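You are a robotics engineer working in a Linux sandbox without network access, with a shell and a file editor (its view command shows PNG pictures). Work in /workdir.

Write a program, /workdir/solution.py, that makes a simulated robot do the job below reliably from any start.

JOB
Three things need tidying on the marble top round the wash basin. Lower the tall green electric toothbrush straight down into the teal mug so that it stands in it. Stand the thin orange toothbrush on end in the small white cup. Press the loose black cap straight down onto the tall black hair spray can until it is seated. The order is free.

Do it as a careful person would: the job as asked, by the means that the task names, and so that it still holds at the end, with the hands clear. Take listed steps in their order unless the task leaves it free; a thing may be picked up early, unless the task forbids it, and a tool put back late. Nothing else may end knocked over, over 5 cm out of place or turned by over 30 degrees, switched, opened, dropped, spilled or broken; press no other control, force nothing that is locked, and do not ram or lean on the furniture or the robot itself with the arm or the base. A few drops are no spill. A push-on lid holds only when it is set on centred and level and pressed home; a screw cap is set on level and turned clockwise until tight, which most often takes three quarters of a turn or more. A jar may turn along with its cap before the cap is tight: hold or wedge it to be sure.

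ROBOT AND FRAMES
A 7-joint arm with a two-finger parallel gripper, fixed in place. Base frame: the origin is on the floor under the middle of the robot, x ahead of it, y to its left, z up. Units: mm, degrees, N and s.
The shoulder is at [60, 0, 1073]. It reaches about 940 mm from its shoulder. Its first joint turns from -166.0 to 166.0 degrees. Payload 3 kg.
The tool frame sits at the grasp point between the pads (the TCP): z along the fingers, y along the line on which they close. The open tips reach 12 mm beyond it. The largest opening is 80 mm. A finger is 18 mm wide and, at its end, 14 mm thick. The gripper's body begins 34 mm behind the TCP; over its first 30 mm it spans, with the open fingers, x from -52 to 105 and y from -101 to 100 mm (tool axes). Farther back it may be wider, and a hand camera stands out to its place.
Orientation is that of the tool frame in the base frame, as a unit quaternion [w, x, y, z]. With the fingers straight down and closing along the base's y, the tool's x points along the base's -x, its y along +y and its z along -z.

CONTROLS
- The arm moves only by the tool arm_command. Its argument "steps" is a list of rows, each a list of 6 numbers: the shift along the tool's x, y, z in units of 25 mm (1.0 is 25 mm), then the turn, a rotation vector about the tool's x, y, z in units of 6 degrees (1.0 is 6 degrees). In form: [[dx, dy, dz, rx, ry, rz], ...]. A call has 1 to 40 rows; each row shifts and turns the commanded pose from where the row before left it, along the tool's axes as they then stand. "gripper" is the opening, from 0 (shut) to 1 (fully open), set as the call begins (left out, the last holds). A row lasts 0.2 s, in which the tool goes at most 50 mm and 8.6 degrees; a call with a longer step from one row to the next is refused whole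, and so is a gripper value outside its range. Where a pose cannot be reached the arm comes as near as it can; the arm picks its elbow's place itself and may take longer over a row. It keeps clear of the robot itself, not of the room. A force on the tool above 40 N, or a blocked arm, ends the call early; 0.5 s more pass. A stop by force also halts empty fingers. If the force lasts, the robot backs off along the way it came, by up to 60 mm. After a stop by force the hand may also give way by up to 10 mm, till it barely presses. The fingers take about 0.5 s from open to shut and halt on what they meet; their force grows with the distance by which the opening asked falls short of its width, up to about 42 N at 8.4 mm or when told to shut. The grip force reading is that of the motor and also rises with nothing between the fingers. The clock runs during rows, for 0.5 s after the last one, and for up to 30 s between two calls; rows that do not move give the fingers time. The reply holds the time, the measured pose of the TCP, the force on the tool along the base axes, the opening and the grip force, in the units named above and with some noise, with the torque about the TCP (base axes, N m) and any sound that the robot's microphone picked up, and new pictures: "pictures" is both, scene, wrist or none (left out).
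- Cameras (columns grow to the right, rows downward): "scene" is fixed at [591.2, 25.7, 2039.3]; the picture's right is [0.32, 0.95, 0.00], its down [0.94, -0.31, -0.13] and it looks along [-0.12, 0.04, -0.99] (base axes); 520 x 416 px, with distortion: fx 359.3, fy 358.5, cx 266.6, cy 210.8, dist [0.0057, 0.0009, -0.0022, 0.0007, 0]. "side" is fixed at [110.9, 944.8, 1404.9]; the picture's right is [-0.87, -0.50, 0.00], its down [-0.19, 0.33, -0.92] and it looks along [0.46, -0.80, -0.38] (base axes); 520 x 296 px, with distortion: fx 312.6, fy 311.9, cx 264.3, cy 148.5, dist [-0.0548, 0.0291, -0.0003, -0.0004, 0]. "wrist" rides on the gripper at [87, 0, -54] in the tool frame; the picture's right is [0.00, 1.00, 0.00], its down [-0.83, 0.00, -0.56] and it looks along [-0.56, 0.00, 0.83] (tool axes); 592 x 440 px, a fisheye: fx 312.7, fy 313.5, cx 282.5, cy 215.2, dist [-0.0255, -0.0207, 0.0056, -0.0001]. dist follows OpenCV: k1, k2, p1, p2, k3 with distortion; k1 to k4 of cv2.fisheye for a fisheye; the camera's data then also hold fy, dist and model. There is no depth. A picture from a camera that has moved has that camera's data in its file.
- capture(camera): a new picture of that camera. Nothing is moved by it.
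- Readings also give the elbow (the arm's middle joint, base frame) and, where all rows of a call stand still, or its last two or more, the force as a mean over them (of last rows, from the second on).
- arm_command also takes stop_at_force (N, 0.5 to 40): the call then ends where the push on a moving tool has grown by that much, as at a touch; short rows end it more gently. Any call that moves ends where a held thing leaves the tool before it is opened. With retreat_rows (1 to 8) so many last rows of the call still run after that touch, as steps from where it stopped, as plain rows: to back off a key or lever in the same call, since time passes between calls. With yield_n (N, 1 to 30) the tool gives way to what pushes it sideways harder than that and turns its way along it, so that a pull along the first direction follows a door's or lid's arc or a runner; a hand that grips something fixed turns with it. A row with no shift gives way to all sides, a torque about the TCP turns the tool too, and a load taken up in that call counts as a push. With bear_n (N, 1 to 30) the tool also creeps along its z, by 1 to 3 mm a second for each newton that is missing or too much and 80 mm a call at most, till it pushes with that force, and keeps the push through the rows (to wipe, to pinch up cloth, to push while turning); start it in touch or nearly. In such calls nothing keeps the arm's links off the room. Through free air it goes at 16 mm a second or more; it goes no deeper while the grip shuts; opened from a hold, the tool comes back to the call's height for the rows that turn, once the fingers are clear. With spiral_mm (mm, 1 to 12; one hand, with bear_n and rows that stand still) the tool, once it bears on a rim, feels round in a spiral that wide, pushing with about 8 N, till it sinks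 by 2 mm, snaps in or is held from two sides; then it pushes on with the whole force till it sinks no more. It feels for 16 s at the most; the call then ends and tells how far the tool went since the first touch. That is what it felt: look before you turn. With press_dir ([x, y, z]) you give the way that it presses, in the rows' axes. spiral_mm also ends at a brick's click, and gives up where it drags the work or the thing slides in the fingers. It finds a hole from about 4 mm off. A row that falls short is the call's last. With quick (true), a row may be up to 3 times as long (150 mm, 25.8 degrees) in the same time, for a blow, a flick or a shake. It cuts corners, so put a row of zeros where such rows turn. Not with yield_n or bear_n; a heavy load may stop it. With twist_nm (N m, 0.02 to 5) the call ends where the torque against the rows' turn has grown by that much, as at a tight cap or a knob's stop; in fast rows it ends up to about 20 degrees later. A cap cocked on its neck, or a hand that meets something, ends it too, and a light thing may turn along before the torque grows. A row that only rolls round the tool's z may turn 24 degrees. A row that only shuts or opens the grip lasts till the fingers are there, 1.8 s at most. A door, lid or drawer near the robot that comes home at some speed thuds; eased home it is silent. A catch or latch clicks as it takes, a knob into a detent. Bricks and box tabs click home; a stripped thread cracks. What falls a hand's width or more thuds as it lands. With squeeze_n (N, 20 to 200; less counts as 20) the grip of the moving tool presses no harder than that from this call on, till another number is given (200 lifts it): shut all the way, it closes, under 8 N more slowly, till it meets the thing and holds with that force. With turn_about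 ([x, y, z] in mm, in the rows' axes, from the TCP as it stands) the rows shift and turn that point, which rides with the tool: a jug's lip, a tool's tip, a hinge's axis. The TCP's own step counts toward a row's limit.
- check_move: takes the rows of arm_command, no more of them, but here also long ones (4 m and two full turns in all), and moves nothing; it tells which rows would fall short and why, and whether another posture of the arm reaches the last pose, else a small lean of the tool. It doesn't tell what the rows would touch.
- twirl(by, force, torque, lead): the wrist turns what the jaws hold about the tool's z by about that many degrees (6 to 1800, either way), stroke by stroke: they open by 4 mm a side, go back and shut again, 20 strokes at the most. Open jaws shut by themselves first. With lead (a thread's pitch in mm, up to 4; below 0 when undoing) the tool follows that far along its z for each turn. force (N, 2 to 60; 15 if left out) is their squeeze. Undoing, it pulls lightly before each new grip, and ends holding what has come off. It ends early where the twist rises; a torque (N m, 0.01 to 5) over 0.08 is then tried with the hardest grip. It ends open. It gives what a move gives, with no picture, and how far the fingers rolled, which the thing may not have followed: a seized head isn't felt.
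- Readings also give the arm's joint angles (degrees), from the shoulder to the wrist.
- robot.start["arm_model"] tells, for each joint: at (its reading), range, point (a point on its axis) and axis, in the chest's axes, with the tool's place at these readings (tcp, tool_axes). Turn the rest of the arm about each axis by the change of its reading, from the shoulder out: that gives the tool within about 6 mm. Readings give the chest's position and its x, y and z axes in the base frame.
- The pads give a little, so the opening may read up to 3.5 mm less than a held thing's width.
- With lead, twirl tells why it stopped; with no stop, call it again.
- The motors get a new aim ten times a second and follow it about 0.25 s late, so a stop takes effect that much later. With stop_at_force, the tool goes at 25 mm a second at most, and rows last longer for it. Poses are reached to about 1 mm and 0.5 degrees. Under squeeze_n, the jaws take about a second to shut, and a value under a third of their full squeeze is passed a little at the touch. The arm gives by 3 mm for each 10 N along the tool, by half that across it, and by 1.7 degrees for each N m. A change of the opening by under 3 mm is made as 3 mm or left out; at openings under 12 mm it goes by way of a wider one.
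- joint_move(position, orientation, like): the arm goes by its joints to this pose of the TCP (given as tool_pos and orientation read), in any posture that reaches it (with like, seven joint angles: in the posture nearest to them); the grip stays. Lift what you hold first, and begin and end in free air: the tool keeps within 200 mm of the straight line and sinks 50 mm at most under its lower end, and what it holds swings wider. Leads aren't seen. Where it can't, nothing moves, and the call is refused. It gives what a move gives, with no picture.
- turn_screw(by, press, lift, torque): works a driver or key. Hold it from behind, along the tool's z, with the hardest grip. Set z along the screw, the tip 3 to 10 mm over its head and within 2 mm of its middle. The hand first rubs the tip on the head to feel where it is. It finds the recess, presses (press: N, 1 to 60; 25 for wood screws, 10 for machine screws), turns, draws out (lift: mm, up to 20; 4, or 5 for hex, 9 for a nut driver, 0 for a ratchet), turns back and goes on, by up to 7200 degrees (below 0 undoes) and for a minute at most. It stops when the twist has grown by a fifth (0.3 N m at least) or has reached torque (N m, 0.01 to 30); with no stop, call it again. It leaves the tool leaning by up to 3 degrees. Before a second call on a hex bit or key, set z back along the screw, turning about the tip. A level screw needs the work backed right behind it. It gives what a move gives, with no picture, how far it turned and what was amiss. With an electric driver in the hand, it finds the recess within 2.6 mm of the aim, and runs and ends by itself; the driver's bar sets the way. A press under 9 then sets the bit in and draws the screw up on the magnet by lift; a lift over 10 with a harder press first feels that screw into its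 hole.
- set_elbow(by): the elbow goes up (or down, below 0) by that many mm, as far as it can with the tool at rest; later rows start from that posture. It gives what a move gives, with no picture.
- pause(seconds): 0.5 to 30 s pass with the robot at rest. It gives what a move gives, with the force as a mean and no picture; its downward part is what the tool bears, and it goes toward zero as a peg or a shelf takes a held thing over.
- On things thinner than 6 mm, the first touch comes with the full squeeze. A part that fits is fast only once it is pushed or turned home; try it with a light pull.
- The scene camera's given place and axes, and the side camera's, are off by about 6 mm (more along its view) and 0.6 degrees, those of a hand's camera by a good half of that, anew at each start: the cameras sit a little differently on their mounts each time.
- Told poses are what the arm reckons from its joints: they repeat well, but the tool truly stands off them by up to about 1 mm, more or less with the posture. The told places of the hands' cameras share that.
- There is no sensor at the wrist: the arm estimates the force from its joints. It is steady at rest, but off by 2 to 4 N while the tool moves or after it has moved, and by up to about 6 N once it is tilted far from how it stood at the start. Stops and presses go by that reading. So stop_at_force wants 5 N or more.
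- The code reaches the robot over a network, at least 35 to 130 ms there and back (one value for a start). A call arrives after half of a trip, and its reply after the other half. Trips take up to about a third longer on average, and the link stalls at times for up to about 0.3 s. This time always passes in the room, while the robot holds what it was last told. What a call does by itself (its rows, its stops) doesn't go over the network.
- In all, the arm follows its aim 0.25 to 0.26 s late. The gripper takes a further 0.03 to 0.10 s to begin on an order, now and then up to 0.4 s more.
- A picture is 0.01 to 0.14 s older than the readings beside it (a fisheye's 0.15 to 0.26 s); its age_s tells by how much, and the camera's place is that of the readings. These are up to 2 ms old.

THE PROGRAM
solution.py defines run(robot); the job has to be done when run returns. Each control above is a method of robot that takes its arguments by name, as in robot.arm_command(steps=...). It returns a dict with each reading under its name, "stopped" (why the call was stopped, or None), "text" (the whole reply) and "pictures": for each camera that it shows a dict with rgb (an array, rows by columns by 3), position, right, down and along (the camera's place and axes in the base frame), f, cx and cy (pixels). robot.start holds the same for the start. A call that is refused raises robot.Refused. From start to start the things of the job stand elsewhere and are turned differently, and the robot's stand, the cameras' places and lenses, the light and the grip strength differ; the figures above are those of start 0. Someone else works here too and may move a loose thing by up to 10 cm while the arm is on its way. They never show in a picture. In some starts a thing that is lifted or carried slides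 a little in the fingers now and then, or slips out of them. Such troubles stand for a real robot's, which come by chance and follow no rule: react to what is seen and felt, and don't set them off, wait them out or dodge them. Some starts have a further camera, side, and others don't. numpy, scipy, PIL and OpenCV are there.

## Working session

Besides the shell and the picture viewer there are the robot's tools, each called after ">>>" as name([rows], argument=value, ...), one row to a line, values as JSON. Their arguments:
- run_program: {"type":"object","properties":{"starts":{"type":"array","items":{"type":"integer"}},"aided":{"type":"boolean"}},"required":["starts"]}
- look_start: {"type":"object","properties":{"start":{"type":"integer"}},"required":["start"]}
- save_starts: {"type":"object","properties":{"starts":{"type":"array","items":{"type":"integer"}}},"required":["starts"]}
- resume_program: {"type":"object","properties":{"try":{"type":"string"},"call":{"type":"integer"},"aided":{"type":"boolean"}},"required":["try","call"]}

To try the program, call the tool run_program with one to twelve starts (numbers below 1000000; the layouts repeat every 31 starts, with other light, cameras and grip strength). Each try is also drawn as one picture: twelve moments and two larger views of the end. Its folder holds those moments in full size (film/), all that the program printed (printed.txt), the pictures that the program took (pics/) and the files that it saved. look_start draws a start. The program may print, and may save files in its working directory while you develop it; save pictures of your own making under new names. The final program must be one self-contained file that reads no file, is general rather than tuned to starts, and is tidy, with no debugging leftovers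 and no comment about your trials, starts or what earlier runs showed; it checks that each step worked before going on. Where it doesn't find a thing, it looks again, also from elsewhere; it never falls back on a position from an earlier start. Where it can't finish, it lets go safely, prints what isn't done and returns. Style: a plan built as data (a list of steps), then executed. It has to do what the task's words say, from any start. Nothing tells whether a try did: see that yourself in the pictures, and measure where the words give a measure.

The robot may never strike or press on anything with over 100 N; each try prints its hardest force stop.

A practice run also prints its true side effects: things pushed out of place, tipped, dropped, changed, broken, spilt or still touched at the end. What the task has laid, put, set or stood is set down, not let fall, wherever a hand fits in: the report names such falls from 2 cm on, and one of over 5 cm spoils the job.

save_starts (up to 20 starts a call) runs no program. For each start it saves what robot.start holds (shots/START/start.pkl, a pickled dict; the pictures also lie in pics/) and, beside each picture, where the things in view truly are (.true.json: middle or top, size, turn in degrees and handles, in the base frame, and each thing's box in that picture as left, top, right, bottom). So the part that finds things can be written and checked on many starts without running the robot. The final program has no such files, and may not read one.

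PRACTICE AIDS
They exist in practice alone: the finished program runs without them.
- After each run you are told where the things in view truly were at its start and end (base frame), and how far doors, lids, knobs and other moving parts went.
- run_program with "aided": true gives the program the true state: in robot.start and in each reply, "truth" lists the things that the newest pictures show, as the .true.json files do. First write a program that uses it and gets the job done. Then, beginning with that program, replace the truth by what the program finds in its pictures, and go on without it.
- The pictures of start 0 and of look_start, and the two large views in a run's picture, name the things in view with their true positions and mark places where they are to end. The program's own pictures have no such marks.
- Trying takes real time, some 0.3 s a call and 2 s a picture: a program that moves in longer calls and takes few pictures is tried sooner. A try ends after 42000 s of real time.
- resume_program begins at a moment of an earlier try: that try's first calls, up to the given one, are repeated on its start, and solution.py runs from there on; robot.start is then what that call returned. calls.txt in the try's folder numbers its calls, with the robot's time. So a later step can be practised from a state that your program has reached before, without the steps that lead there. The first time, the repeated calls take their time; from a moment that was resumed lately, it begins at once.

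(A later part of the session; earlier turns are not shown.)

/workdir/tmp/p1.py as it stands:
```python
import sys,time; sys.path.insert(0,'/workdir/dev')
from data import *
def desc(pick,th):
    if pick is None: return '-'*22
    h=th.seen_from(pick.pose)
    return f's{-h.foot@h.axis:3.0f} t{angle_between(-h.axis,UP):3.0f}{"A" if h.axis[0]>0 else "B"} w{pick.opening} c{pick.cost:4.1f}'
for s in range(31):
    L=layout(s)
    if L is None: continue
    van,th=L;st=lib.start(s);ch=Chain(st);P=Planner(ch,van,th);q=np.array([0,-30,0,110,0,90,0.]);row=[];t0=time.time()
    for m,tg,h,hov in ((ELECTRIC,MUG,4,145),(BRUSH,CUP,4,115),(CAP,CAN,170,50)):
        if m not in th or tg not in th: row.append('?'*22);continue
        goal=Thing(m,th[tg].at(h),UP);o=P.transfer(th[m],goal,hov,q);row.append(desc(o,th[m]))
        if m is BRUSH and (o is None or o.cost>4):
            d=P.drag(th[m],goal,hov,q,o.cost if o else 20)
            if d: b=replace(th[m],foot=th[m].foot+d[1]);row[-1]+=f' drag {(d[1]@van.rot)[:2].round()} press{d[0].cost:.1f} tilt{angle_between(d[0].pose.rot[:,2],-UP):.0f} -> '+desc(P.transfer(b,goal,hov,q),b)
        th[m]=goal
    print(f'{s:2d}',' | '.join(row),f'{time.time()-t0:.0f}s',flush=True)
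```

```bash
cd /workdir && export OMP_NUM_THREADS=1 OPENBLAS_NUM_THREADS=1; sed -i 's/(ELECTRIC,MUG,4,116),(BRUSH,CUP,4,91)/(ELECTRIC,MUG,4,145),(BRUSH,CUP,4,115)/' tmp/p1.py; timeout 570 python3 tmp/p1.py
```

```text
 0 s122 t 80A w64 c 1.8 | s 95 t 80A w32 c 2.2 | s 25 t 22B w78 c 1.0 1s
 1 s122 t 80A w64 c 1.9 | ---------------------- drag [-91. -13.] press0.3 tilt0 -> s108 t 70A w32 c 1.9 | s 25 t 22B w78 c 1.1 4s
 2 s122 t 80A w64 c 2.6 | s 95 t 90A w32 c 2.9 | s 25 t 22B w78 c 1.0 1s
 3 s122 t 80A w64 c 1.9 | ---------------------- drag [ 13. -52.] press1.1 tilt15 -> s108 t 80A w32 c 1.3 | s 25 t 22B w78 c 1.0 3s
 4 s122 t 80A w64 c 2.0 | s108 t 70A w32 c 1.7 | s 25 t 22B w78 c 1.0 1s
 5 s122 t 80A w64 c 1.7 | ---------------------- drag [-208.    0.] press1.7 tilt15 -> s108 t 70A w32 c 1.9 | s 25 t 22B w78 c 1.0 4s
 6 s122 t 80A w64 c 2.0 | s 95 t 90A w32 c 3.0 | s 25 t 28B w78 c 4.2 1s
 7 s122 t 80A w64 c 1.9 | ---------------------- drag [-64.   9.] press1.2 tilt15 -> s 95 t105A w32 c 9.0 | s 25 t 22B w78 c 1.5 2s
 8 s122 t 80A w64 c 1.6 | ---------------------- drag [-156.   26.] press0.9 tilt15 -> s108 t 80A w32 c 1.5 | s 25 t 40A w78 c 5.5 4s
 9 s122 t 80A w64 c 2.0 | ---------------------- drag [-26. -39.] press0.9 tilt15 -> s108 t 70A w32 c 2.4 | s 25 t 22B w78 c 1.2 7s
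10 s122 t 80A w64 c 2.0 | ---------------------- drag [-65. -26.] press1.6 tilt15 -> s108 t 80A w32 c 1.4 | s 25 t 28B w78 c 2.5 4s
11 s122 t 80A w64 c 2.0 | ---------------------- drag [  0. -26.] press0.6 tilt15 -> s108 t 80A w32 c 1.8 | s 25 t 28B w78 c 4.5 5s
12 s122 t 80A w64 c 2.0 | s 95 t105A w32 c 6.6 drag [-169.   26.] press0.3 tilt0 -> s108 t 80A w32 c 1.7 | s 25 t 22B w78 c 1.2 5s
13 s122 t 80A w64 c 1.7 | ---------------------- drag [ 26. -52.] press1.6 tilt15 -> s108 t 80A w32 c 1.7 | s 25 t 22B w78 c 0.9 4s
14 s122 t 80A w64 c 2.0 | ---------------------- drag [-91.  13.] press0.8 tilt15 -> s108 t 70A w32 c 1.3 | s 25 t 22B w78 c 1.8 4s
15 s122 t 80A w64 c 1.8 | ---------------------- drag [-208.   13.] press0.8 tilt15 -> s108 t 70A w32 c 1.9 | s 25 t 28B w78 c 4.0 9s
16 s122 t 80A w64 c 1.9 | ---------------------- drag [-147.   -0.] press1.5 tilt15 -> s108 t 80A w32 c 1.7 | s 25 t 22B w78 c 1.7 4s
17 s122 t 80A w64 c 1.7 | s108 t 70A w32 c 1.5 | s 25 t 22B w78 c 0.9 1s
19 s122 t 80A w64 c 2.0 | ---------------------- drag [-234.   26.] press0.7 tilt15 -> s108 t 80A w32 c 1.7 | s 25 t 28B w78 c 4.7 6s
20 s122 t 80A w64 c 1.9 | s120 t 50B w32 c 4.6 | s 25 t 28B w78 c 4.6 5s
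22 s122 t 80A w64 c 2.0 | s108 t105A w32 c 7.9 drag [-52.   0.] press1.1 tilt15 -> s108 t 80A w32 c 1.2 | s 25 t 22B w78 c 1.1 3s
23 s122 t 80A w64 c 1.7 | s120 t 70A w32 c 1.9 | s 25 t 22B w78 c 0.7 1s
24 s122 t 80A w64 c 1.7 | s108 t 80A w32 c 1.8 | s 25 t 22B w78 c 0.8 1s
26 s122 t 80A w64 c 1.9 | s120 t 50B w21 c 7.0 drag [-91.  39.] press1.0 tilt15 -> s108 t 80A w32 c 1.3 | s 25 t 22B w78 c 1.1 3s
27 s122 t 80A w64 c 1.7 | s 82 t 90A w32 c 7.4 drag [  9. -46.] press1.5 tilt15 -> s108 t 80A w32 c 1.5 | s 25 t 28B w78 c 4.0 5s
```

```bash
cd /workdir && wc -l src/*.py && cat build.sh
```

```text
  199 src/10_base.py
  106 src/20_camera.py
   93 src/25_room.py
  145 src/30_vision.py
  149 src/35_tracker.py
   56 src/40_chain.py
   91 src/45_space.py
  237 src/50_planner.py
   62 src/60_arm.py
  384 src/70_skills.py
 1522 total
#!/bin/bash
cd /workdir
python3 - "$1" <<'P'
import glob,sys
s='\n\n\n'.join(open(f).read().strip('\n') for f in sorted(glob.glob('src/*.py')))+'\n'
open('dev/sol.py','w').write(s)
if sys.argv[1]: s+='\n\n'+open('dev/wrap.py').read()+('' if sys.argv[1]=='dev' else open(sys.argv[1]).read())
open('solution.py','w').write(s)
P
```

```bash
cd /workdir && cat src/00* src/10* src/20* src/25* 2>/dev/null
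```

```text
"""Tidy the wash basin: electric toothbrush into the mug, thin toothbrush into the cup, cap onto the can.

Lengths are in mm, angles in degrees, and places in the robot's base frame unless said otherwise.
"""
import itertools
from collections import namedtuple
from contextlib import contextmanager
from dataclasses import dataclass, replace

import cv2
import numpy as np
from scipy.ndimage import map_coordinates
from scipy.optimize import least_squares
from scipy.sparse.csgraph import dijkstra
from scipy.spatial.transform import Rotation

UP = np.array([0.0, 0.0, 1.0])


class Trouble(Exception):
    """An attempt cannot go on as planned."""


class Lost(Trouble):
    """A thing has been looked for everywhere in vain."""


# ---------------------------------------------------------------- geometry

def unit(v):
    return v / np.maximum(np.linalg.norm(v, axis=-1, keepdims=True), 1e-9)


def turn(vector):
    """Rotation matrix of a rotation vector in degrees."""
    return Rotation.from_rotvec(np.asarray(vector, float), degrees=True).as_matrix()


def turn_vector(rot):
    return Rotation.from_matrix(rot).as_rotvec(degrees=True)


def turn_between(a, b):
    """The smallest rotation that takes direction a to direction b."""
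    normal = np.cross(a, b)
    return turn(unit(normal) * np.degrees(np.arctan2(np.linalg.norm(normal), a @ b)))


def angle_between(a, b):
    return float(np.degrees(np.arccos(np.clip(unit(a) @ unit(b), -1, 1))))


def heading(degrees):
    a = np.radians(degrees)
    return np.stack([np.cos(a), np.sin(a), np.zeros_like(a)], -1)


def bearing(v):
    return float(np.degrees(np.arctan2(v[1], v[0])))


def hand_turn(azimuth, tilt, camera_ahead):
    """Tool axes with the fingers tilted from straight down towards the azimuth, closing level."""
    sides = 1.0 if camera_ahead else -1.0
    return turn([0, 0, azimuth]) @ turn([0, -tilt, 0]) @ np.diag([sides, -sides, -1.0])


class Pose(namedtuple("Pose", "pos rot")):
    def shifted(self, by):
        return Pose(self.pos + by, self.rot)

    def backed(self, distance):
        return self.shifted(-distance * self.rot[:, 2])

    def towards(self, other, share):
        swing = turn(share * turn_vector(self.rot.T @ other.rot))
        return Pose(self.pos + share * (other.pos - self.pos), self.rot @ swing)

    def gap(self, other):
        return float(np.linalg.norm(other.pos - self.pos)), float(np.linalg.norm(turn_vector(self.rot.T @ other.rot)))


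# ---------------------------------------------------------------- the things

# A piece of a turned solid between two heights along its axis. The cue names the colour that tells it from
# what is around it. Its edges are the Sides, the Foot ring, the Top ring or a whole Ring; f and t bound a label.
# A part that is proud stands out so far from the axis towards the camera.
Part = namedtuple("Part", "h0 r0 h1 r1 cue edges proud", defaults=(0,))
# The bulk lists cylinders (h0, h1, radius) that contain the thing; up to the core it has its first part's colour.
Model = namedtuple("Model", "name height core rest_height bulk parts")

ELECTRIC = Model("electric toothbrush", 218, 135, 14.5, ((0, 141, 15), (141, 190, 5), (190, 218, 16)), (
    Part(0, 14.2, 100, 14.5, "green", "SF"), Part(100, 14.5, 139, 11.8, "green", "ST"),
    Part(146, 4.6, 190, 3.8, "pale", "S")))
BRUSH = Model("orange toothbrush", 180, 130, 5, ((0, 150, 6), (150, 180, 9)), (
    Part(1, 3, 10, 5.9, "orange", "SF"), Part(10, 5.9, 102, 5.9, "orange", "S"),
    Part(102, 6.0, 140, 3.1, "orange", "S"), Part(140, 3.1, 150, 4.6, "orange", "S"),
    Part(153, 5, 177, 5, "pale", "Sf", 9)))
MUG = Model("teal mug", 95, 90, 31, ((0, 95, 35),), (Part(0, 27.3, 95, 33.5, "teal", "SFT"),))
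CUP = Model("white cup", 70, 70, 28, ((0, 70, 30),), (
    Part(70, 30, 70, 30, "pale", "R"), Part(30, 27, 70, 29.5, "pale", "S"), Part(70, 27, 70, 27, "hollow", "R")))
CAN = Model("spray can", 198, 160, 23.5, ((0, 175, 24), (175, 198, 12)), (
    Part(0, 22.7, 170, 22.7, "black", "SFT"), Part(169, 18.5, 169, 18.5, "bright", "R"),
    Part(186, 7, 198, 7, "bright", "ST")))
CAP = Model("black cap", 40, 35, 24, ((0, 40, 24),), (Part(0, 23.7, 40, 23.5, "black", "SFT"),))
SOAP = Model("soap dispenser", 188, 70, 30, ((0, 140, 40), (140, 188, 30)), (Part(15, 27, 90, 29, "blue", "SFT"),))
GEL = Model("shower gel", 197, 95, 27, ((0, 165, 43), (165, 197, 20)), (
    Part(58, 28, 90, 28, "olive", "ft"), Part(178, 18, 194, 18, "pale", "ST")))
SHAMPOO = Model("shampoo", 166, 160, 22, ((0, 135, 36), (135, 166, 20)), (Part(135, 17, 164, 17, "navy", "SFT"),))
ROSE = Model("rose water", 88, 68, 14, ((0, 88, 17),), (Part(55, 13, 70, 13, "pink", "SF"),))
VESSEL_FLOOR = 4.0
CAP_SEAT = 170.0


@dataclass(frozen=True)
class Thing:
    """A model at a place: the middle of its foot and the direction from there to its top."""
    model: Model
    foot: np.ndarray
    axis: np.ndarray

    def at(self, height):
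        return self.foot + np.multiply.outer(height, self.axis)

    @property
    def tilt(self):
        return angle_between(self.axis, UP)

    def rings(self, grow=0.0):
        """For each cylinder of the bulk, points round both its ends."""
        spokes = heading(np.arange(0, 360, 30.0)) @ turn_between(UP, self.axis).T
        return [(self.at(np.array([h0, h1]))[:, None] + (r + grow) * spokes).reshape(-1, 3) for h0, h1, r in self.model.bulk]

    def seen_from(self, pose):
        return replace(self, foot=(self.foot - pose.pos) @ pose.rot, axis=self.axis @ pose.rot)

    def carried_by(self, pose):
        return replace(self, foot=pose.pos + pose.rot @ self.foot, axis=pose.rot @ self.axis)

    def offset(self, other):
        """The largest shift of either end between two places of the same thing."""
        ends = np.array([0.0, self.model.height])
        return float(np.linalg.norm(self.at(ends) - other.at(ends), axis=1).max())


# ---------------------------------------------------------------- the vanity

COUNTER = 880.0
RIM_HEIGHT = 13.0
BASIN = np.array([235.0, 278.0])
RIM = np.array([227.0, 267.0])
BOWL_MIDDLE, BOWL = np.array([-25.0, 0.0]), np.array([158.0, 212.0])
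BOWL_PROFILE = ((0, 0.25, 0.5, 0.75, 0.9, 1.0), (-122, -119, -103, -70, -35, 13))
TAP_MIDDLE, TAP_HALF = np.array([120.0, -10.0, 40.0]), np.array([80.0, 22.0, 55.0])
SIDE_WALLS, MIRROR_FRAME = 570.0, 274.0
BACK_EDGE = 288.0
SEALANT = 292.5
COUNTER_HALF_WIDTH = 480.0
WING_FRONT = -97.0


def ellipse_distance(xy, half_axes):
    """Signed distance from an ellipse about the origin, good near its edge."""
    k = np.linalg.norm(xy / half_axes, axis=-1)
    return k * (k - 1) / np.maximum(np.linalg.norm(xy / half_axes ** 2, axis=-1), 1e-9)


class Vanity:
    """The wash stand's own frame: origin on the counter level mid-basin, x towards the mirror."""

    def __init__(self, x, y, yaw):
        self.origin, self.yaw, self.rot = np.array([x, y, COUNTER]), yaw, turn([0, 0, yaw])

    def local(self, points):
        return (points - self.origin) @ self.rot

    def world(self, points):
        return np.asarray(points, float) @ self.rot.T + self.origin

    @staticmethod
    def edge_margin(p):
        """How far inside the counter's outline local points lie."""
        front = np.maximum(p[..., 0] - WING_FRONT, -ellipse_distance(p[..., :2] - [60, 0], np.array([350.0, 385.0])))
        return np.minimum(np.minimum(BACK_EDGE - p[..., 0], COUNTER_HALF_WIDTH - np.abs(p[..., 1])), front)

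    @staticmethod
    def surface(p):
        """The height of the marble, the basin's rim or its bowl under local points."""
        basin = np.interp(np.linalg.norm((p[..., :2] - BOWL_MIDDLE) / BOWL, axis=-1), *BOWL_PROFILE)
        return np.where(np.linalg.norm(p[..., :2] / RIM, axis=-1) < 1, basin, 0.0)

    def marble_margin(self, p):
        return np.minimum(self.edge_margin(p), ellipse_distance(p[..., :2], RIM))

    def spots(self, step, basin_too=False):
        """A grid of places on the marble."""
        x, y = np.meshgrid(np.arange(-300, BACK_EDGE, step), np.arange(-COUNTER_HALF_WIDTH, COUNTER_HALF_WIDTH, step))
        p = np.stack([x.ravel(), y.ravel(), np.zeros(x.size)], -1)
        return self.world(p[(self.edge_margin(p) if basin_too else self.marble_margin(p)) > 0])
# ---------------------------------------------------------------- the hand and its camera

def box(x, y, z):
    return np.array(list(itertools.product(x, y, z)), float)


def finger_pieces(opening):
    """The fingers as convex pieces in the tool frame."""
    w = opening / 2
    tip = box((-9, 9), (w, w + 14), (-9, 12))
    shank = np.vstack([box((-9, 9), (w, w + 14), [-9]), box((-10, 10), (w + 8, w + 27), [-34])])
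    return [piece * [1, side, 1] for piece in (tip, shank) for side in (1, -1)]


PALM = [box((-19, 21), (y, y + 20), (-34, -60)) for y in range(-100, 100, 20)]


def ramp(value, low, high):
    return np.clip((value - low) / (high - low), 0, 1)


def hue(red, blue, reach):
    return lambda light, r, b: ramp(np.hypot(r - red, b - blue) / reach, 1.0, 0.2)


# How much a pixel looks like a colour, from its log brightness and its log red and blue against green,
# all taken relative to the white of the basin.
CUES = {
    "green": hue(-0.33, -0.14, 0.36), "teal": hue(-0.72, -0.03, 0.68), "orange": hue(0.47, -0.62, 0.6),
    "pale": hue(0.0, 0.0, 0.15), "blue": hue(-0.7, 0.3, 0.7), "olive": hue(-0.03, -0.45, 0.3),
    "navy": hue(-0.15, 0.3, 0.3), "pink": hue(0.45, 0.15, 0.4),
    "black": lambda light, r, b: ramp(light, -0.35, -2.05) * ramp(r, -0.3, -0.15) * 2,
    "hollow": lambda light, r, b: ramp(light, 0.2, -1.2) * 2.5,
    "bright": lambda light, r, b: ramp(light, -1.2, 0.0) * hue(0.0, -0.03, 0.4)(light, r, b),
    "cool": lambda light, r, b: np.clip(b - r, -0.4, 0.4) * 6,
}


class Eye:
    """What is known of the hand camera: the error of its mount, and how white looks in it."""

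    def __init__(self):
        self.mount_error, self.white = np.zeros(6), np.full(3, 5.0)


class View:
    """A picture of the hand camera. Pixels that show the hand read as NaN."""
    FIELD = 1.03

    def __init__(self, eye, picture, tool, opening):
        self.eye, self.tool, self.load = eye, tool, None
        axes = np.array([picture["right"], picture["down"], picture["along"]], float).T
        self.told = Pose(np.array(picture["position"], float), Rotation.from_matrix(axes).as_matrix())
        self.focus, self.centre = np.array([picture["f"], picture["fy"]]), np.array([picture["cx"], picture["cy"]])
        self.lens = np.array([1.0, *picture["dist"][:4]])[::-1]
        self.colour = np.log(cv2.GaussianBlur(np.asarray(picture["rgb"], np.float32), (0, 0), 0.7) + 6)
        self.remount()
        hand = np.zeros(self.colour.shape[:2], np.uint8)
        for piece in finger_pieces(opening) + PALM:
            self.paint(hand, tool.pos + piece @ tool.rot.T, 1)
        self.hidden = cv2.dilate(hand, np.ones((11, 11))) > 0

    def remount(self):
        error = self.eye.mount_error
        self.pos = self.told.pos + self.told.rot @ error[:3]
        self.rot, self.cues = self.told.rot @ turn(error[3:]), {}

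    def project(self, points, field=FIELD):
        q = (points - self.pos) @ self.rot
        off = np.hypot(q[..., 0], q[..., 1]) + 1e-9
        angle = np.arctan2(off, q[..., 2])
        scale = np.where(angle < field, angle * np.polyval(self.lens, np.minimum(angle, 1.2) ** 2) / off, np.nan)
        return self.centre + self.focus * q[..., :2] * scale[..., None]

    def rays(self, pixels):
        q = (pixels - self.centre) / self.focus
        bent = np.linalg.norm(q, axis=-1, keepdims=True)
        angle = bent
        for _ in range(8):
            angle = bent / np.polyval(self.lens, np.minimum(angle, 1.2) ** 2)
        return np.concatenate([unit(q) * np.sin(angle), np.cos(angle)], -1) @ self.rot.T

    def on_counter(self, pixels):
        rays = self.rays(pixels)
        return self.pos + rays * (COUNTER - self.pos[2]) / rays[..., 2:]

    def pixel_size(self, points):
        return np.linalg.norm(points - self.pos, axis=-1) / self.focus[0]

    def paint(self, image, points, value):
        pixels = self.project(points, field=1.5)
        pixels = pixels[np.isfinite(pixels[:, 0])]
        if len(pixels) > 2:
            cv2.fillConvexPoly(image, cv2.convexHull(pixels.round().astype(np.int32)), value)

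    def cue(self, name):
        if name not in self.cues:
            c = (self.colour - self.eye.white).astype(np.float32)
            image = CUES[name](c.mean(2), c[..., 0] - c[..., 1], c[..., 2] - c[..., 1])
            self.cues[name] = np.where(self.hidden, np.nan, image)
        return self.cues[name]

    def read(self, image, points, order=1):
        """An image's values where points show in it."""
        pixels = np.nan_to_num(self.project(points), nan=-9.0)
        return map_coordinates(image, [pixels[..., 1], pixels[..., 0]], order=order, cval=np.nan)
# ---------------------------------------------------------------- finding the vanity, calibrating the camera

def basin_ring(grow, height):
    t = np.linspace(0, 2 * np.pi, 90, endpoint=False)
    return np.column_stack([(BASIN + grow) * heading(np.degrees(t))[:, :2], np.full(len(t), height)])


def vanity_score(views, places, width):
    """How clearly the basin's edge and the sealant along the back show, for places (x, y, yaw) of the vanity."""
    rot = turn(np.outer(places[:, 2], UP))
    origin = np.column_stack([places[:, :2], np.full(len(places), COUNTER)])[:, None]
    line = np.array([[SEALANT, y, 3.0] for y in np.linspace(-420, 460, 45)])
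    across, score = np.array([width, 0, 0]), 0.0
    for view in views:
        def cool(points):
            return view.read(view.cue("cool"), origin + points @ rot.transpose(0, 2, 1))
        edge = cool(basin_ring(-width, 6)) - cool(basin_ring(width, 6))
        ridge = cool(line) - np.maximum(cool(line + across + [4, 0, 0]), cool(line - across - [4, 0, 0]))
        score += np.nansum(np.clip(edge, -0.3, 0.7), 1) + np.nansum(np.clip(ridge, 0, 0.7), 1)
    return score / len(views) / 90


def refine_vanity(views, vanity):
    place = np.array([*vanity.origin[:2], vanity.yaw])
    around = box((-1, 0, 1), (-1, 0, 1), (-0.3, 0, 0.3))
    for step, width in ((8, 12), (4, 7), (2, 4), (1, 3), (0.4, 3)):
        for _ in range(8):
            places = place + step * around
            scores = vanity_score(views, places, width)
            place = places[scores.argmax()]
    return Vanity(*place), scores.max()


def find_vanity(view):
    """The vanity in a picture from above, or None."""
    ahead = bearing(view.pos + 400 * view.rot[:, 2])
    places = box(np.arange(350, 750, 20), np.arange(-400, 400, 20), ahead + np.arange(-75, 76, 15))
    places[:, :2] = places[:, :2] @ turn([0, 0, ahead])[:2, :2].T
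    best = places[np.argsort(-vanity_score([view], places, 18))[:5]]
    vanity, score = max((refine_vanity([view], Vanity(*place)) for place in best), key=lambda found: found[1])
    return vanity if score > 0.25 else None


def basin_white(views, vanity):
    ring = vanity.world(basin_ring(-35, RIM_HEIGHT))
    return np.array([np.nanmedian([v.read(v.colour[..., c], ring) for v in views]) for c in range(3)])


def marble_matches(views, vanity, slack):
    """Pixels of pairs of views that show the same vein of the marble, as (view, view, pixels, pixels)."""
    step, half = 1.5, 14
    x, y = np.meshgrid(np.arange(-290, BACK_EDGE, step), np.arange(-480, 480, step), indexing="ij")
    local = np.stack([x, y, 0 * x], -1)
    points, maps = vanity.world(local), []
    for view in views:
        grey = view.read(np.where(view.hidden, np.nan, view.colour.mean(2)), points)
        steep = unit(view.pos - points)[..., 2] > 0.45
        usable = np.isfinite(grey) & steep & (view.pixel_size(points) < 2.2) & (vanity.marble_margin(local) > 12)
        grey = np.nan_to_num(grey, nan=5.0).astype(np.float32)
        veins = cv2.GaussianBlur(grey, (0, 0), 0.6) - cv2.GaussianBlur(grey, (0, 0), 4)
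        maps.append((veins, cv2.erode(usable.astype(np.uint8), np.ones((2 * half - 3,) * 2)) > 0))
    matches, wide = [], half + slack
    for a, b in itertools.combinations(range(len(views)), 2):
        found = []
        for i, j in 8 * np.argwhere((maps[a][1] & maps[b][1])[wide:-wide:8, wide:-wide:8]) + wide:
            fit = cv2.matchTemplate(maps[b][0][i - wide:i + wide + 1, j - wide:j + wide + 1],
                                    maps[a][0][i - half:i + half + 1, j - half:j + half + 1], cv2.TM_CCOEFF_NORMED)
            u, v = np.unravel_index(fit.argmax(), fit.shape)
            if fit[u, v] > 0.7 and 0 < min(u, v) and max(u, v) < 2 * slack:
                shift = np.array([u + vertex(*fit[u - 1:u + 2, v]) - slack, v + vertex(*fit[u, v - 1:v + 2]) - slack, 0])
                found.append((views[a].project(points[i, j]), views[b].project(points[i, j] + vanity.rot @ shift * step)))
        if found:
            matches.append((views[a], views[b], *np.array(found).transpose(1, 0, 2)))
    return matches


def vertex(before, peak, after):
    """Where the parabola through three equally spaced values has its top, from the middle one."""
    return 0.5 * (before - after) / np.minimum(before - 2 * peak + after, -1e-9)


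def calibrate(eye, views, vanity):
    """Corrects the camera's mount so that all views agree on where the marble's veins are."""
    def disagreement(error):
        eye.mount_error = error
        for view in views:
            view.remount()
        gaps = [(a.on_counter(in_a) - b.on_counter(in_b))[:, :2].ravel() for a, b, in_a, in_b in matches]
        return np.concatenate([*gaps, error / [8, 8, 8, 1, 1, 1]])

    for slack in (11, 4):
        matches = marble_matches(views, vanity, slack)
        disagreement(least_squares(disagreement, eye.mount_error, loss="cauchy", f_scale=slack / 6).x)
```

```bash
cd /workdir && cat src/30* src/35*
```

```text
# ---------------------------------------------------------------- finding things by their outlines

Edge = namedtuple("Edge", "points normals weights part")


def outline(model, feet, axes, camera):
    """The edges that a model shows to a camera, for a batch of places. Points that crowd together weigh less."""
    feet, axes = feet[:, None], axes[:, None]
    level = np.sum((camera - feet) * axes, -1)
    radial = camera - feet - level[..., None] * axes
    near = unit(radial)
    sideways = np.cross(axes, near)
    arc = np.linspace(-0.85, 0.85, 7)
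    for part in model.parts:
        slope = (part.r1 - part.r0) / max(part.h1 - part.h0, 1)
        graze = np.arccos(np.clip((part.r0 + slope * (level - part.h0)) / np.linalg.norm(radial, axis=-1), -1, 1))
        front, back = arc * graze, np.pi + arc * (np.pi - graze)
        count = max(int((part.h1 - part.h0) / 12), 3)
        along = np.tile(part.h0 + (np.arange(count) + 0.5) / count * (part.h1 - part.h0), 2)
        curves = {"S": (along, graze * np.repeat([-1, 1], count)),
                  "F": (part.h0, np.where(level > part.h0, front, back)),
                  "T": (part.h1, np.where(level > part.h1, back, front)),
                  "f": (part.h0, front / 2), "t": (part.h1, front / 2),
                  "R": (part.h1, np.linspace(0, 2 * np.pi, 16, endpoint=False) + 0 * graze)}
        for kind in part.edges:
            height, angle = np.reshape(curves[kind][0], (-1, 1)), curves[kind][1][..., None]
            spoke = np.cos(angle) * near + np.sin(angle) * sideways
            points = feet + part.proud * near + height * axes + (part.r0 + slope * (height - part.h0)) * spoke
            normals = np.cross(axes + slope * spoke if kind == "S" else np.cross(axes, spoke), unit(points - camera))
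            spread = np.minimum(np.ptp(angle, axis=1), 1) * (np.linalg.norm(normals, axis=-1) if kind == "S" else 1)
            middle = feet + part.proud * near + axes * (part.h0 + part.h1) / 2 + part.r0 * spoke * (kind in "ft")
            normals = unit(normals) * np.sign(np.sum(normals * (points - middle), -1, keepdims=True))
            yield Edge(points, normals, np.broadcast_to(ramp(spread, 0.1, 0.45), points.shape[:2]), part)


def cover(view, things, grow=2.0):
    """For each pixel, the distance to the nearest of the things that shows there."""
    image = np.full(view.hidden.shape, 1e4, np.float32)
    pieces = [ring for thing in things + ([view.load] if view.load else []) for ring in thing.rings(grow)]
    for distance, k in sorted(((np.linalg.norm(p - view.pos, axis=1).min(), k) for k, p in enumerate(pieces)), reverse=True):
        view.paint(image, pieces[k], float(distance))
    return image


def uncovered(view, covers, points):
    return view.read(covers, points, order=0) > np.linalg.norm(points - view.pos, axis=-1)


class Sight:
    """Some views in which to find one thing, with the other things that may hide it."""

    def __init__(self, views, model, others):
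        self.model, self.views = model, [(view, cover(view, others)) for view in views]
        # Where less than so many outlines' worth shows, the score is cut in proportion.
        self.least = 0.35 if len(views) == 1 else 1.0

    def colour(self, cue, points):
        """How strongly a colour shows at some points, on the mean."""
        values = np.concatenate([view.read(view.cue(cue), points) for view, _ in self.views])
        return np.nansum(values) / max(np.isfinite(values).sum(), 1)

    def contrast(self, feet, axes, width):
        """For a batch of places: the mean step in colour across the outline, and how many outlines' worth shows."""
        total, seen, count = 0.0, 0.0, 0
        for view, covers in self.views:
            for edge in outline(self.model, feet, axes, view.pos):
                reach = np.maximum(width, 2 * view.pixel_size(edge.points))[..., None]
                part, cue = edge.part, view.cue(edge.part.cue)
                outer = edge.points + edge.normals * (np.minimum(reach, 1.8) if part.cue == "hollow" else reach)
                inner = edge.points - edge.normals * np.minimum(reach, (part.r0 + part.r1) / 2)
                step = view.read(cue, inner) - view.read(cue, outer)
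                shown = edge.weights * (np.isfinite(step) & uncovered(view, covers, edge.points))
                total += (shown * np.clip(np.nan_to_num(step), -0.3, 0.6)).sum(1) / 0.6
                seen, count = seen + shown.sum(1), count + shown.shape[1]
        whole = count / len(self.views)
        return total / np.maximum(seen, whole * self.least), seen / whole

    def judge(self, thing):
        score, shown = self.contrast(thing.foot[None], thing.axis[None], 2.0)
        return float(score[0]), float(shown[0])

    def edges(self, thing, reach):
        """The edges found near the outline: model points, normals, offsets along these, and weights.

        Blur makes a part look thicker or thinner; the last result holds each part's effect on the offsets.
        """
        found, steps = [], np.linspace(-1, 1, 29)
        for view, covers in self.views:
            for edge in outline(self.model, thing.foot[None], thing.axis[None], view.pos):
                points, normals = edge.points[0], edge.normals[0]
                pixel = view.pixel_size(points)
                offsets = np.outer(np.maximum(reach, 3 * pixel) + 1.5 * pixel, steps)
                values = view.read(view.cue(edge.part.cue), points[:, None] + normals[:, None] * offsets[..., None])
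                fall = np.nan_to_num(values[:, :-4] - values[:, 4:], nan=-1.0)
                rows, k = np.arange(len(points)), (fall * (1 - 0.5 * steps[2:-2] ** 2))[:, 1:-1].argmax(1) + 1
                before, peak, after = fall[rows, k - 1], fall[rows, k], fall[rows, k + 1]
                offset = offsets[rows, k + 2] + np.clip(vertex(before, peak, after), -1, 1) * (offsets[:, 1] - offsets[:, 0])
                good = (peak > 0.06) & (np.minimum(before, after) > -0.5) & uncovered(view, covers, points)
                weight = np.sqrt(edge.weights[0] * np.clip(peak / 0.3, 0, 1)) / (pixel + 0.3)
                blur = np.outer(pixel + 0.3, [part is edge.part for part in self.model.parts])
                found.append(np.column_stack([points, normals, offset, weight, blur])[good])
        found = np.vstack(found)
        return found[:, :3], found[:, 3:6], found[:, 6], found[:, 7], found[:, 8:]

    def fit(self, thing, freedom, reach=8.0):
        """The thing moved, within its freedom, until its outline lies on the edges."""
        start, moved = thing, np.zeros(6)
        pivot = start.at(self.model.height / 2)
        shifts, turns = np.diag(freedom.shift), np.diag(np.radians(freedom.turn))
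        for reach in (reach, reach / 2, reach / 4, 1.5):
            points, normals, offsets, weights, blur = self.edges(thing, reach)
            rows = np.hstack([normals @ shifts, np.cross(points - pivot, normals) @ turns, 0.4 * blur]) * weights[:, None]
            wanted, prior = offsets * weights, np.append(moved, np.zeros(blur.shape[1]))
            step, scale = 0 * prior, np.maximum(reach * weights / 2, 1.0)
            for narrowing in (2.0, 1.0, 0.7, 0.5, 0.5):
                trust = 1 / (1 + ((wanted - rows @ step) / (scale * narrowing + 0.3)) ** 2)
                step = np.linalg.solve((rows.T * trust) @ rows + np.eye(len(step)), rows.T @ (trust * wanted) - prior)
            moved += step[:6]
            rot = turn(np.degrees(turns @ moved[3:]))
            thing = replace(start, foot=pivot + shifts @ moved[:3] + rot @ (start.foot - pivot), axis=rot @ start.axis)
        return thing

    def search(self, feet, axes, freedom, width=5.0):
        """The best fit among a batch of places, with its score."""
        part = self.model.parts[0]
        core = feet[:, None] + axes[:, None] * np.linspace(part.h0, self.model.core, 6)[1:, None]
        colour = sum(np.nan_to_num(view.read(view.cue(part.cue), core), nan=0.2).mean(1) for view, _ in self.views)
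        likely = np.argsort(-colour)[:2500]
        scores, _ = self.contrast(feet[likely], axes[likely], width)
        results, tried = [], []
        for k in likely[np.argsort(-scores)[:150]]:
            guess = Thing(self.model, feet[k], axes[k])
            if len(tried) < 5 and all(guess.offset(other) > 15 for other in tried):
                tried.append(guess)
                thing = self.fit(guess, freedom)
                results.append((thing, self.judge(thing)[0]))
        return max(results, key=lambda result: result[1])


# How far a fit may shift a thing along the base axes, and turn it about them.
Freedom = namedtuple("Freedom", "shift turn")
STANDING = Freedom((10, 10, 0), (0, 0, 0))
LYING = Freedom((10, 10, 0), (0, 0, 8))
LOOSE = Freedom((10, 10, 10), (8, 8, 8))
IN_VESSEL = Freedom((4, 4, 1), (4, 4, 0))
# ---------------------------------------------------------------- keeping track of what is where

# Where each of the loose things belongs: in or on what, and with its foot how high above the foot of that.
SEATS = {ELECTRIC: (MUG, VESSEL_FLOOR), BRUSH: (CUP, VESSEL_FLOOR), CAP: (CAN, CAP_SEAT)}
NEEDED = (MUG, ELECTRIC, CUP, BRUSH, CAN, CAP)
BYSTANDERS = (SOAP, GEL, SHAMPOO, ROSE)
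# The score from which an outline counts as found.
FOUND = {MUG: 0.6, ELECTRIC: 0.5, CUP: 0.5, BRUSH: 0.5, CAN: 0.35, CAP: 0.6,
         SOAP: 0.3, GEL: 0.3, SHAMPOO: 0.4, ROSE: 0.4}


class Tracker:
    """The places of the things that are not in the hand, each with the views that show it there."""

    def __init__(self, vanity):
        self.vanity, self.things, self.evidence = vanity, {}, {}
        self.doubted, self.delivered = set(), set()

    def knows(self, model):
        return model in self.things and model not in self.doubted

    def sight(self, model, views):
        return Sight(views, model, [thing for thing in self.things.values() if thing.model is not model])

    def goal(self, model):
        target, height = SEATS[model]
        return Thing(model, self.things[target].at(height), UP)

    def free_spots(self, model, spots, around):
        keep = np.ones(len(spots), bool) if around is None else np.linalg.norm((spots - around)[:, :2], axis=1) < 150
        for other in self.things.values():
            if other.model is not model and other.tilt < 10 and other.foot[2] < COUNTER + 2:
                keep &= np.linalg.norm((spots - other.foot)[:, :2], axis=1) > other.model.bulk[0][2]
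        return spots[keep]

    def lying(self, model, views, around):
        """Places of a thing that lies on the marble or in the basin, about the spots that show its colour."""
        def resting(points):
            height = COUNTER + self.vanity.surface(self.vanity.local(points)) + model.rest_height
            return np.column_stack([points[:, :2], height])

        spots = resting(self.free_spots(model, self.vanity.spots(5, basin_too=True), around))
        colour = sum(np.nan_to_num(view.read(view.cue(model.parts[0].cue), spots)) for view in views)
        spot, angle, share = box(np.argsort(-colour)[:120], np.arange(0, 360, 6.0), (0.2, 0.5, 0.8)).T
        core = model.core * heading(angle)
        feet = resting(spots[spot.astype(int)] - share[:, None] * core)
        ends = resting(feet + core)
        return feet, unit(ends - feet)

    def in_vessel(self, model):
        """Places of a thing in its vessel, upright or leaning."""
        vessel = SEATS[model][0]
        play = vessel.bulk[0][2] - 4 - model.bulk[0][2]
        shifts = play * np.vstack([[0, 0, 0], heading(np.arange(0, 360, 30.0)), heading(np.arange(0, 360, 60.0)) / 2])
        feet, mouths = np.repeat(shifts, len(shifts), 0), np.tile(shifts, (len(shifts), 1))
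        return self.goal(model).foot + 0.8 * feet, unit(mouths - 0.8 * feet + vessel.height * UP)

    def candidates(self, model, views, around):
        """Batches of places where a thing may be, each with its freedom and a handicap for being unusual."""
        if model is not BRUSH:
            spots = self.free_spots(model, self.vanity.spots(6), around)
            yield spots, np.tile(UP, (len(spots), 1)), STANDING, 0.0
        if model in SEATS:
            feet, axes = self.lying(model, views, around)
            flat = np.isclose(feet[:, 2], COUNTER + model.rest_height) & np.isclose(axes[:, 2], 0)
            handicap = 0.0 if model is BRUSH else 0.1
            yield feet[flat], axes[flat], LYING, handicap
            yield feet[~flat], axes[~flat], LOOSE, handicap + 0.08

    def best_place(self, model, views, around=None):
        sight, best = self.sight(model, views), (None, -1.0, None)
        for feet, axes, freedom, handicap in self.candidates(model, views, around):
            if len(feet):
                thing, score = sight.search(feet, axes, freedom)
                if score - handicap > best[1]:
                    best = thing, score - handicap, freedom
        if model is BRUSH and best[0]:
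            return right_way_round(sight, best[0], best[2]), *best[1:]
        return best

    def in_seat(self, model, views):
        """The thing, if the views show it in or on what it belongs to."""
        sight, goal = self.sight(model, views), self.goal(model)
        if model is CAP:
            nozzle = self.things[CAN].at(np.array([184.0, 190.0, 196.0]))
            return goal if sight.colour("black", nozzle) > 0.5 else None
        sight.least = 0.35
        thing, score = sight.search(*self.in_vessel(model), IN_VESSEL)
        return thing if score > FOUND[model] else None

    def find(self, model, views):
        """Looks for a thing: first where it was put, then all over the vanity."""
        self.things.pop(model, None)
        self.doubted.discard(model)
        thing, freedom = None, IN_VESSEL
        if model in self.delivered and SEATS[model][0] in self.things:
            thing = self.in_seat(model, views)
        if not thing:
            thing, score, freedom = self.best_place(model, views)
            if score < FOUND[model]:
                return False
        self.things[model], self.evidence[model] = thing, (views, freedom)
        return True

    def follow(self, model, view, closely):
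        """Brings a thing's place up to date with a new view. False if it is no longer there."""
        thing, (views, freedom), sight = self.things[model], self.evidence[model], self.sight(model, [view])
        stay, shown = sight.judge(thing)
        if shown > (0.35 if closely else 0.7):
            if max(stay, sight.judge(sight.fit(thing, freedom, 4))[0]) < FOUND[model] * (0.4 if closely else 0.2):
                return False
            if closely:
                views = views[-3:] + [view]
                self.things[model] = self.sight(model, views).fit(thing, freedom, 4)
                self.evidence[model] = views, freedom
        elif closely:
            other, score, _ = self.best_place(model, [view], thing.at(model.core / 2))
            return score < FOUND[model] + 0.15 or other.offset(thing) < 12 or sight.judge(other)[1] < 0.5
        return True

    def is_seated(self, model):
        return self.knows(model) and self.knows(SEATS[model][0]) and self.evidence[model][1] is IN_VESSEL


def right_way_round(sight, brush, freedom):
    """The toothbrush shows much the same outline end for end; its pale bristles tell which way it lies."""
    def merit(thing):
        return sight.judge(thing)[0] + 0.4 * sight.colour("pale", thing.at(np.array([159.0, 165.0, 171.0])) + 10 * UP)

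    turned = [sight.fit(Thing(BRUSH, brush.at(length), -brush.axis), freedom) for length in (145, 160, 175)]
    return max([brush] + turned, key=merit)


class Hold:
    """A thing in the fingers: its place in the tool frame, and how it looked there when it was gripped."""
    SHARE = 0.12

    def __init__(self, thing, view, opening):
        held = thing.seen_from(view.tool)
        self.thing = replace(held, foot=held.foot * [1, 0, 1], axis=unit(held.axis * [1, 0, 1]))
        self.model, self.opening, self.cue = thing.model, opening, thing.model.parts[0].cue
        self.pixels = (cover(view, [thing], grow=-1) < 1e3) & (view.cue(self.cue) > 0.6)

    def lost_share(self, view):
        return np.sum(view.cue(self.cue)[self.pixels] < 0.25) / max(self.pixels.sum(), 500)

    def has_shifted(self, view, opening):
        thinner = self.model is not CAP and abs(opening - self.opening) > 1.5
        return thinner or self.lost_share(view) > self.SHARE
```

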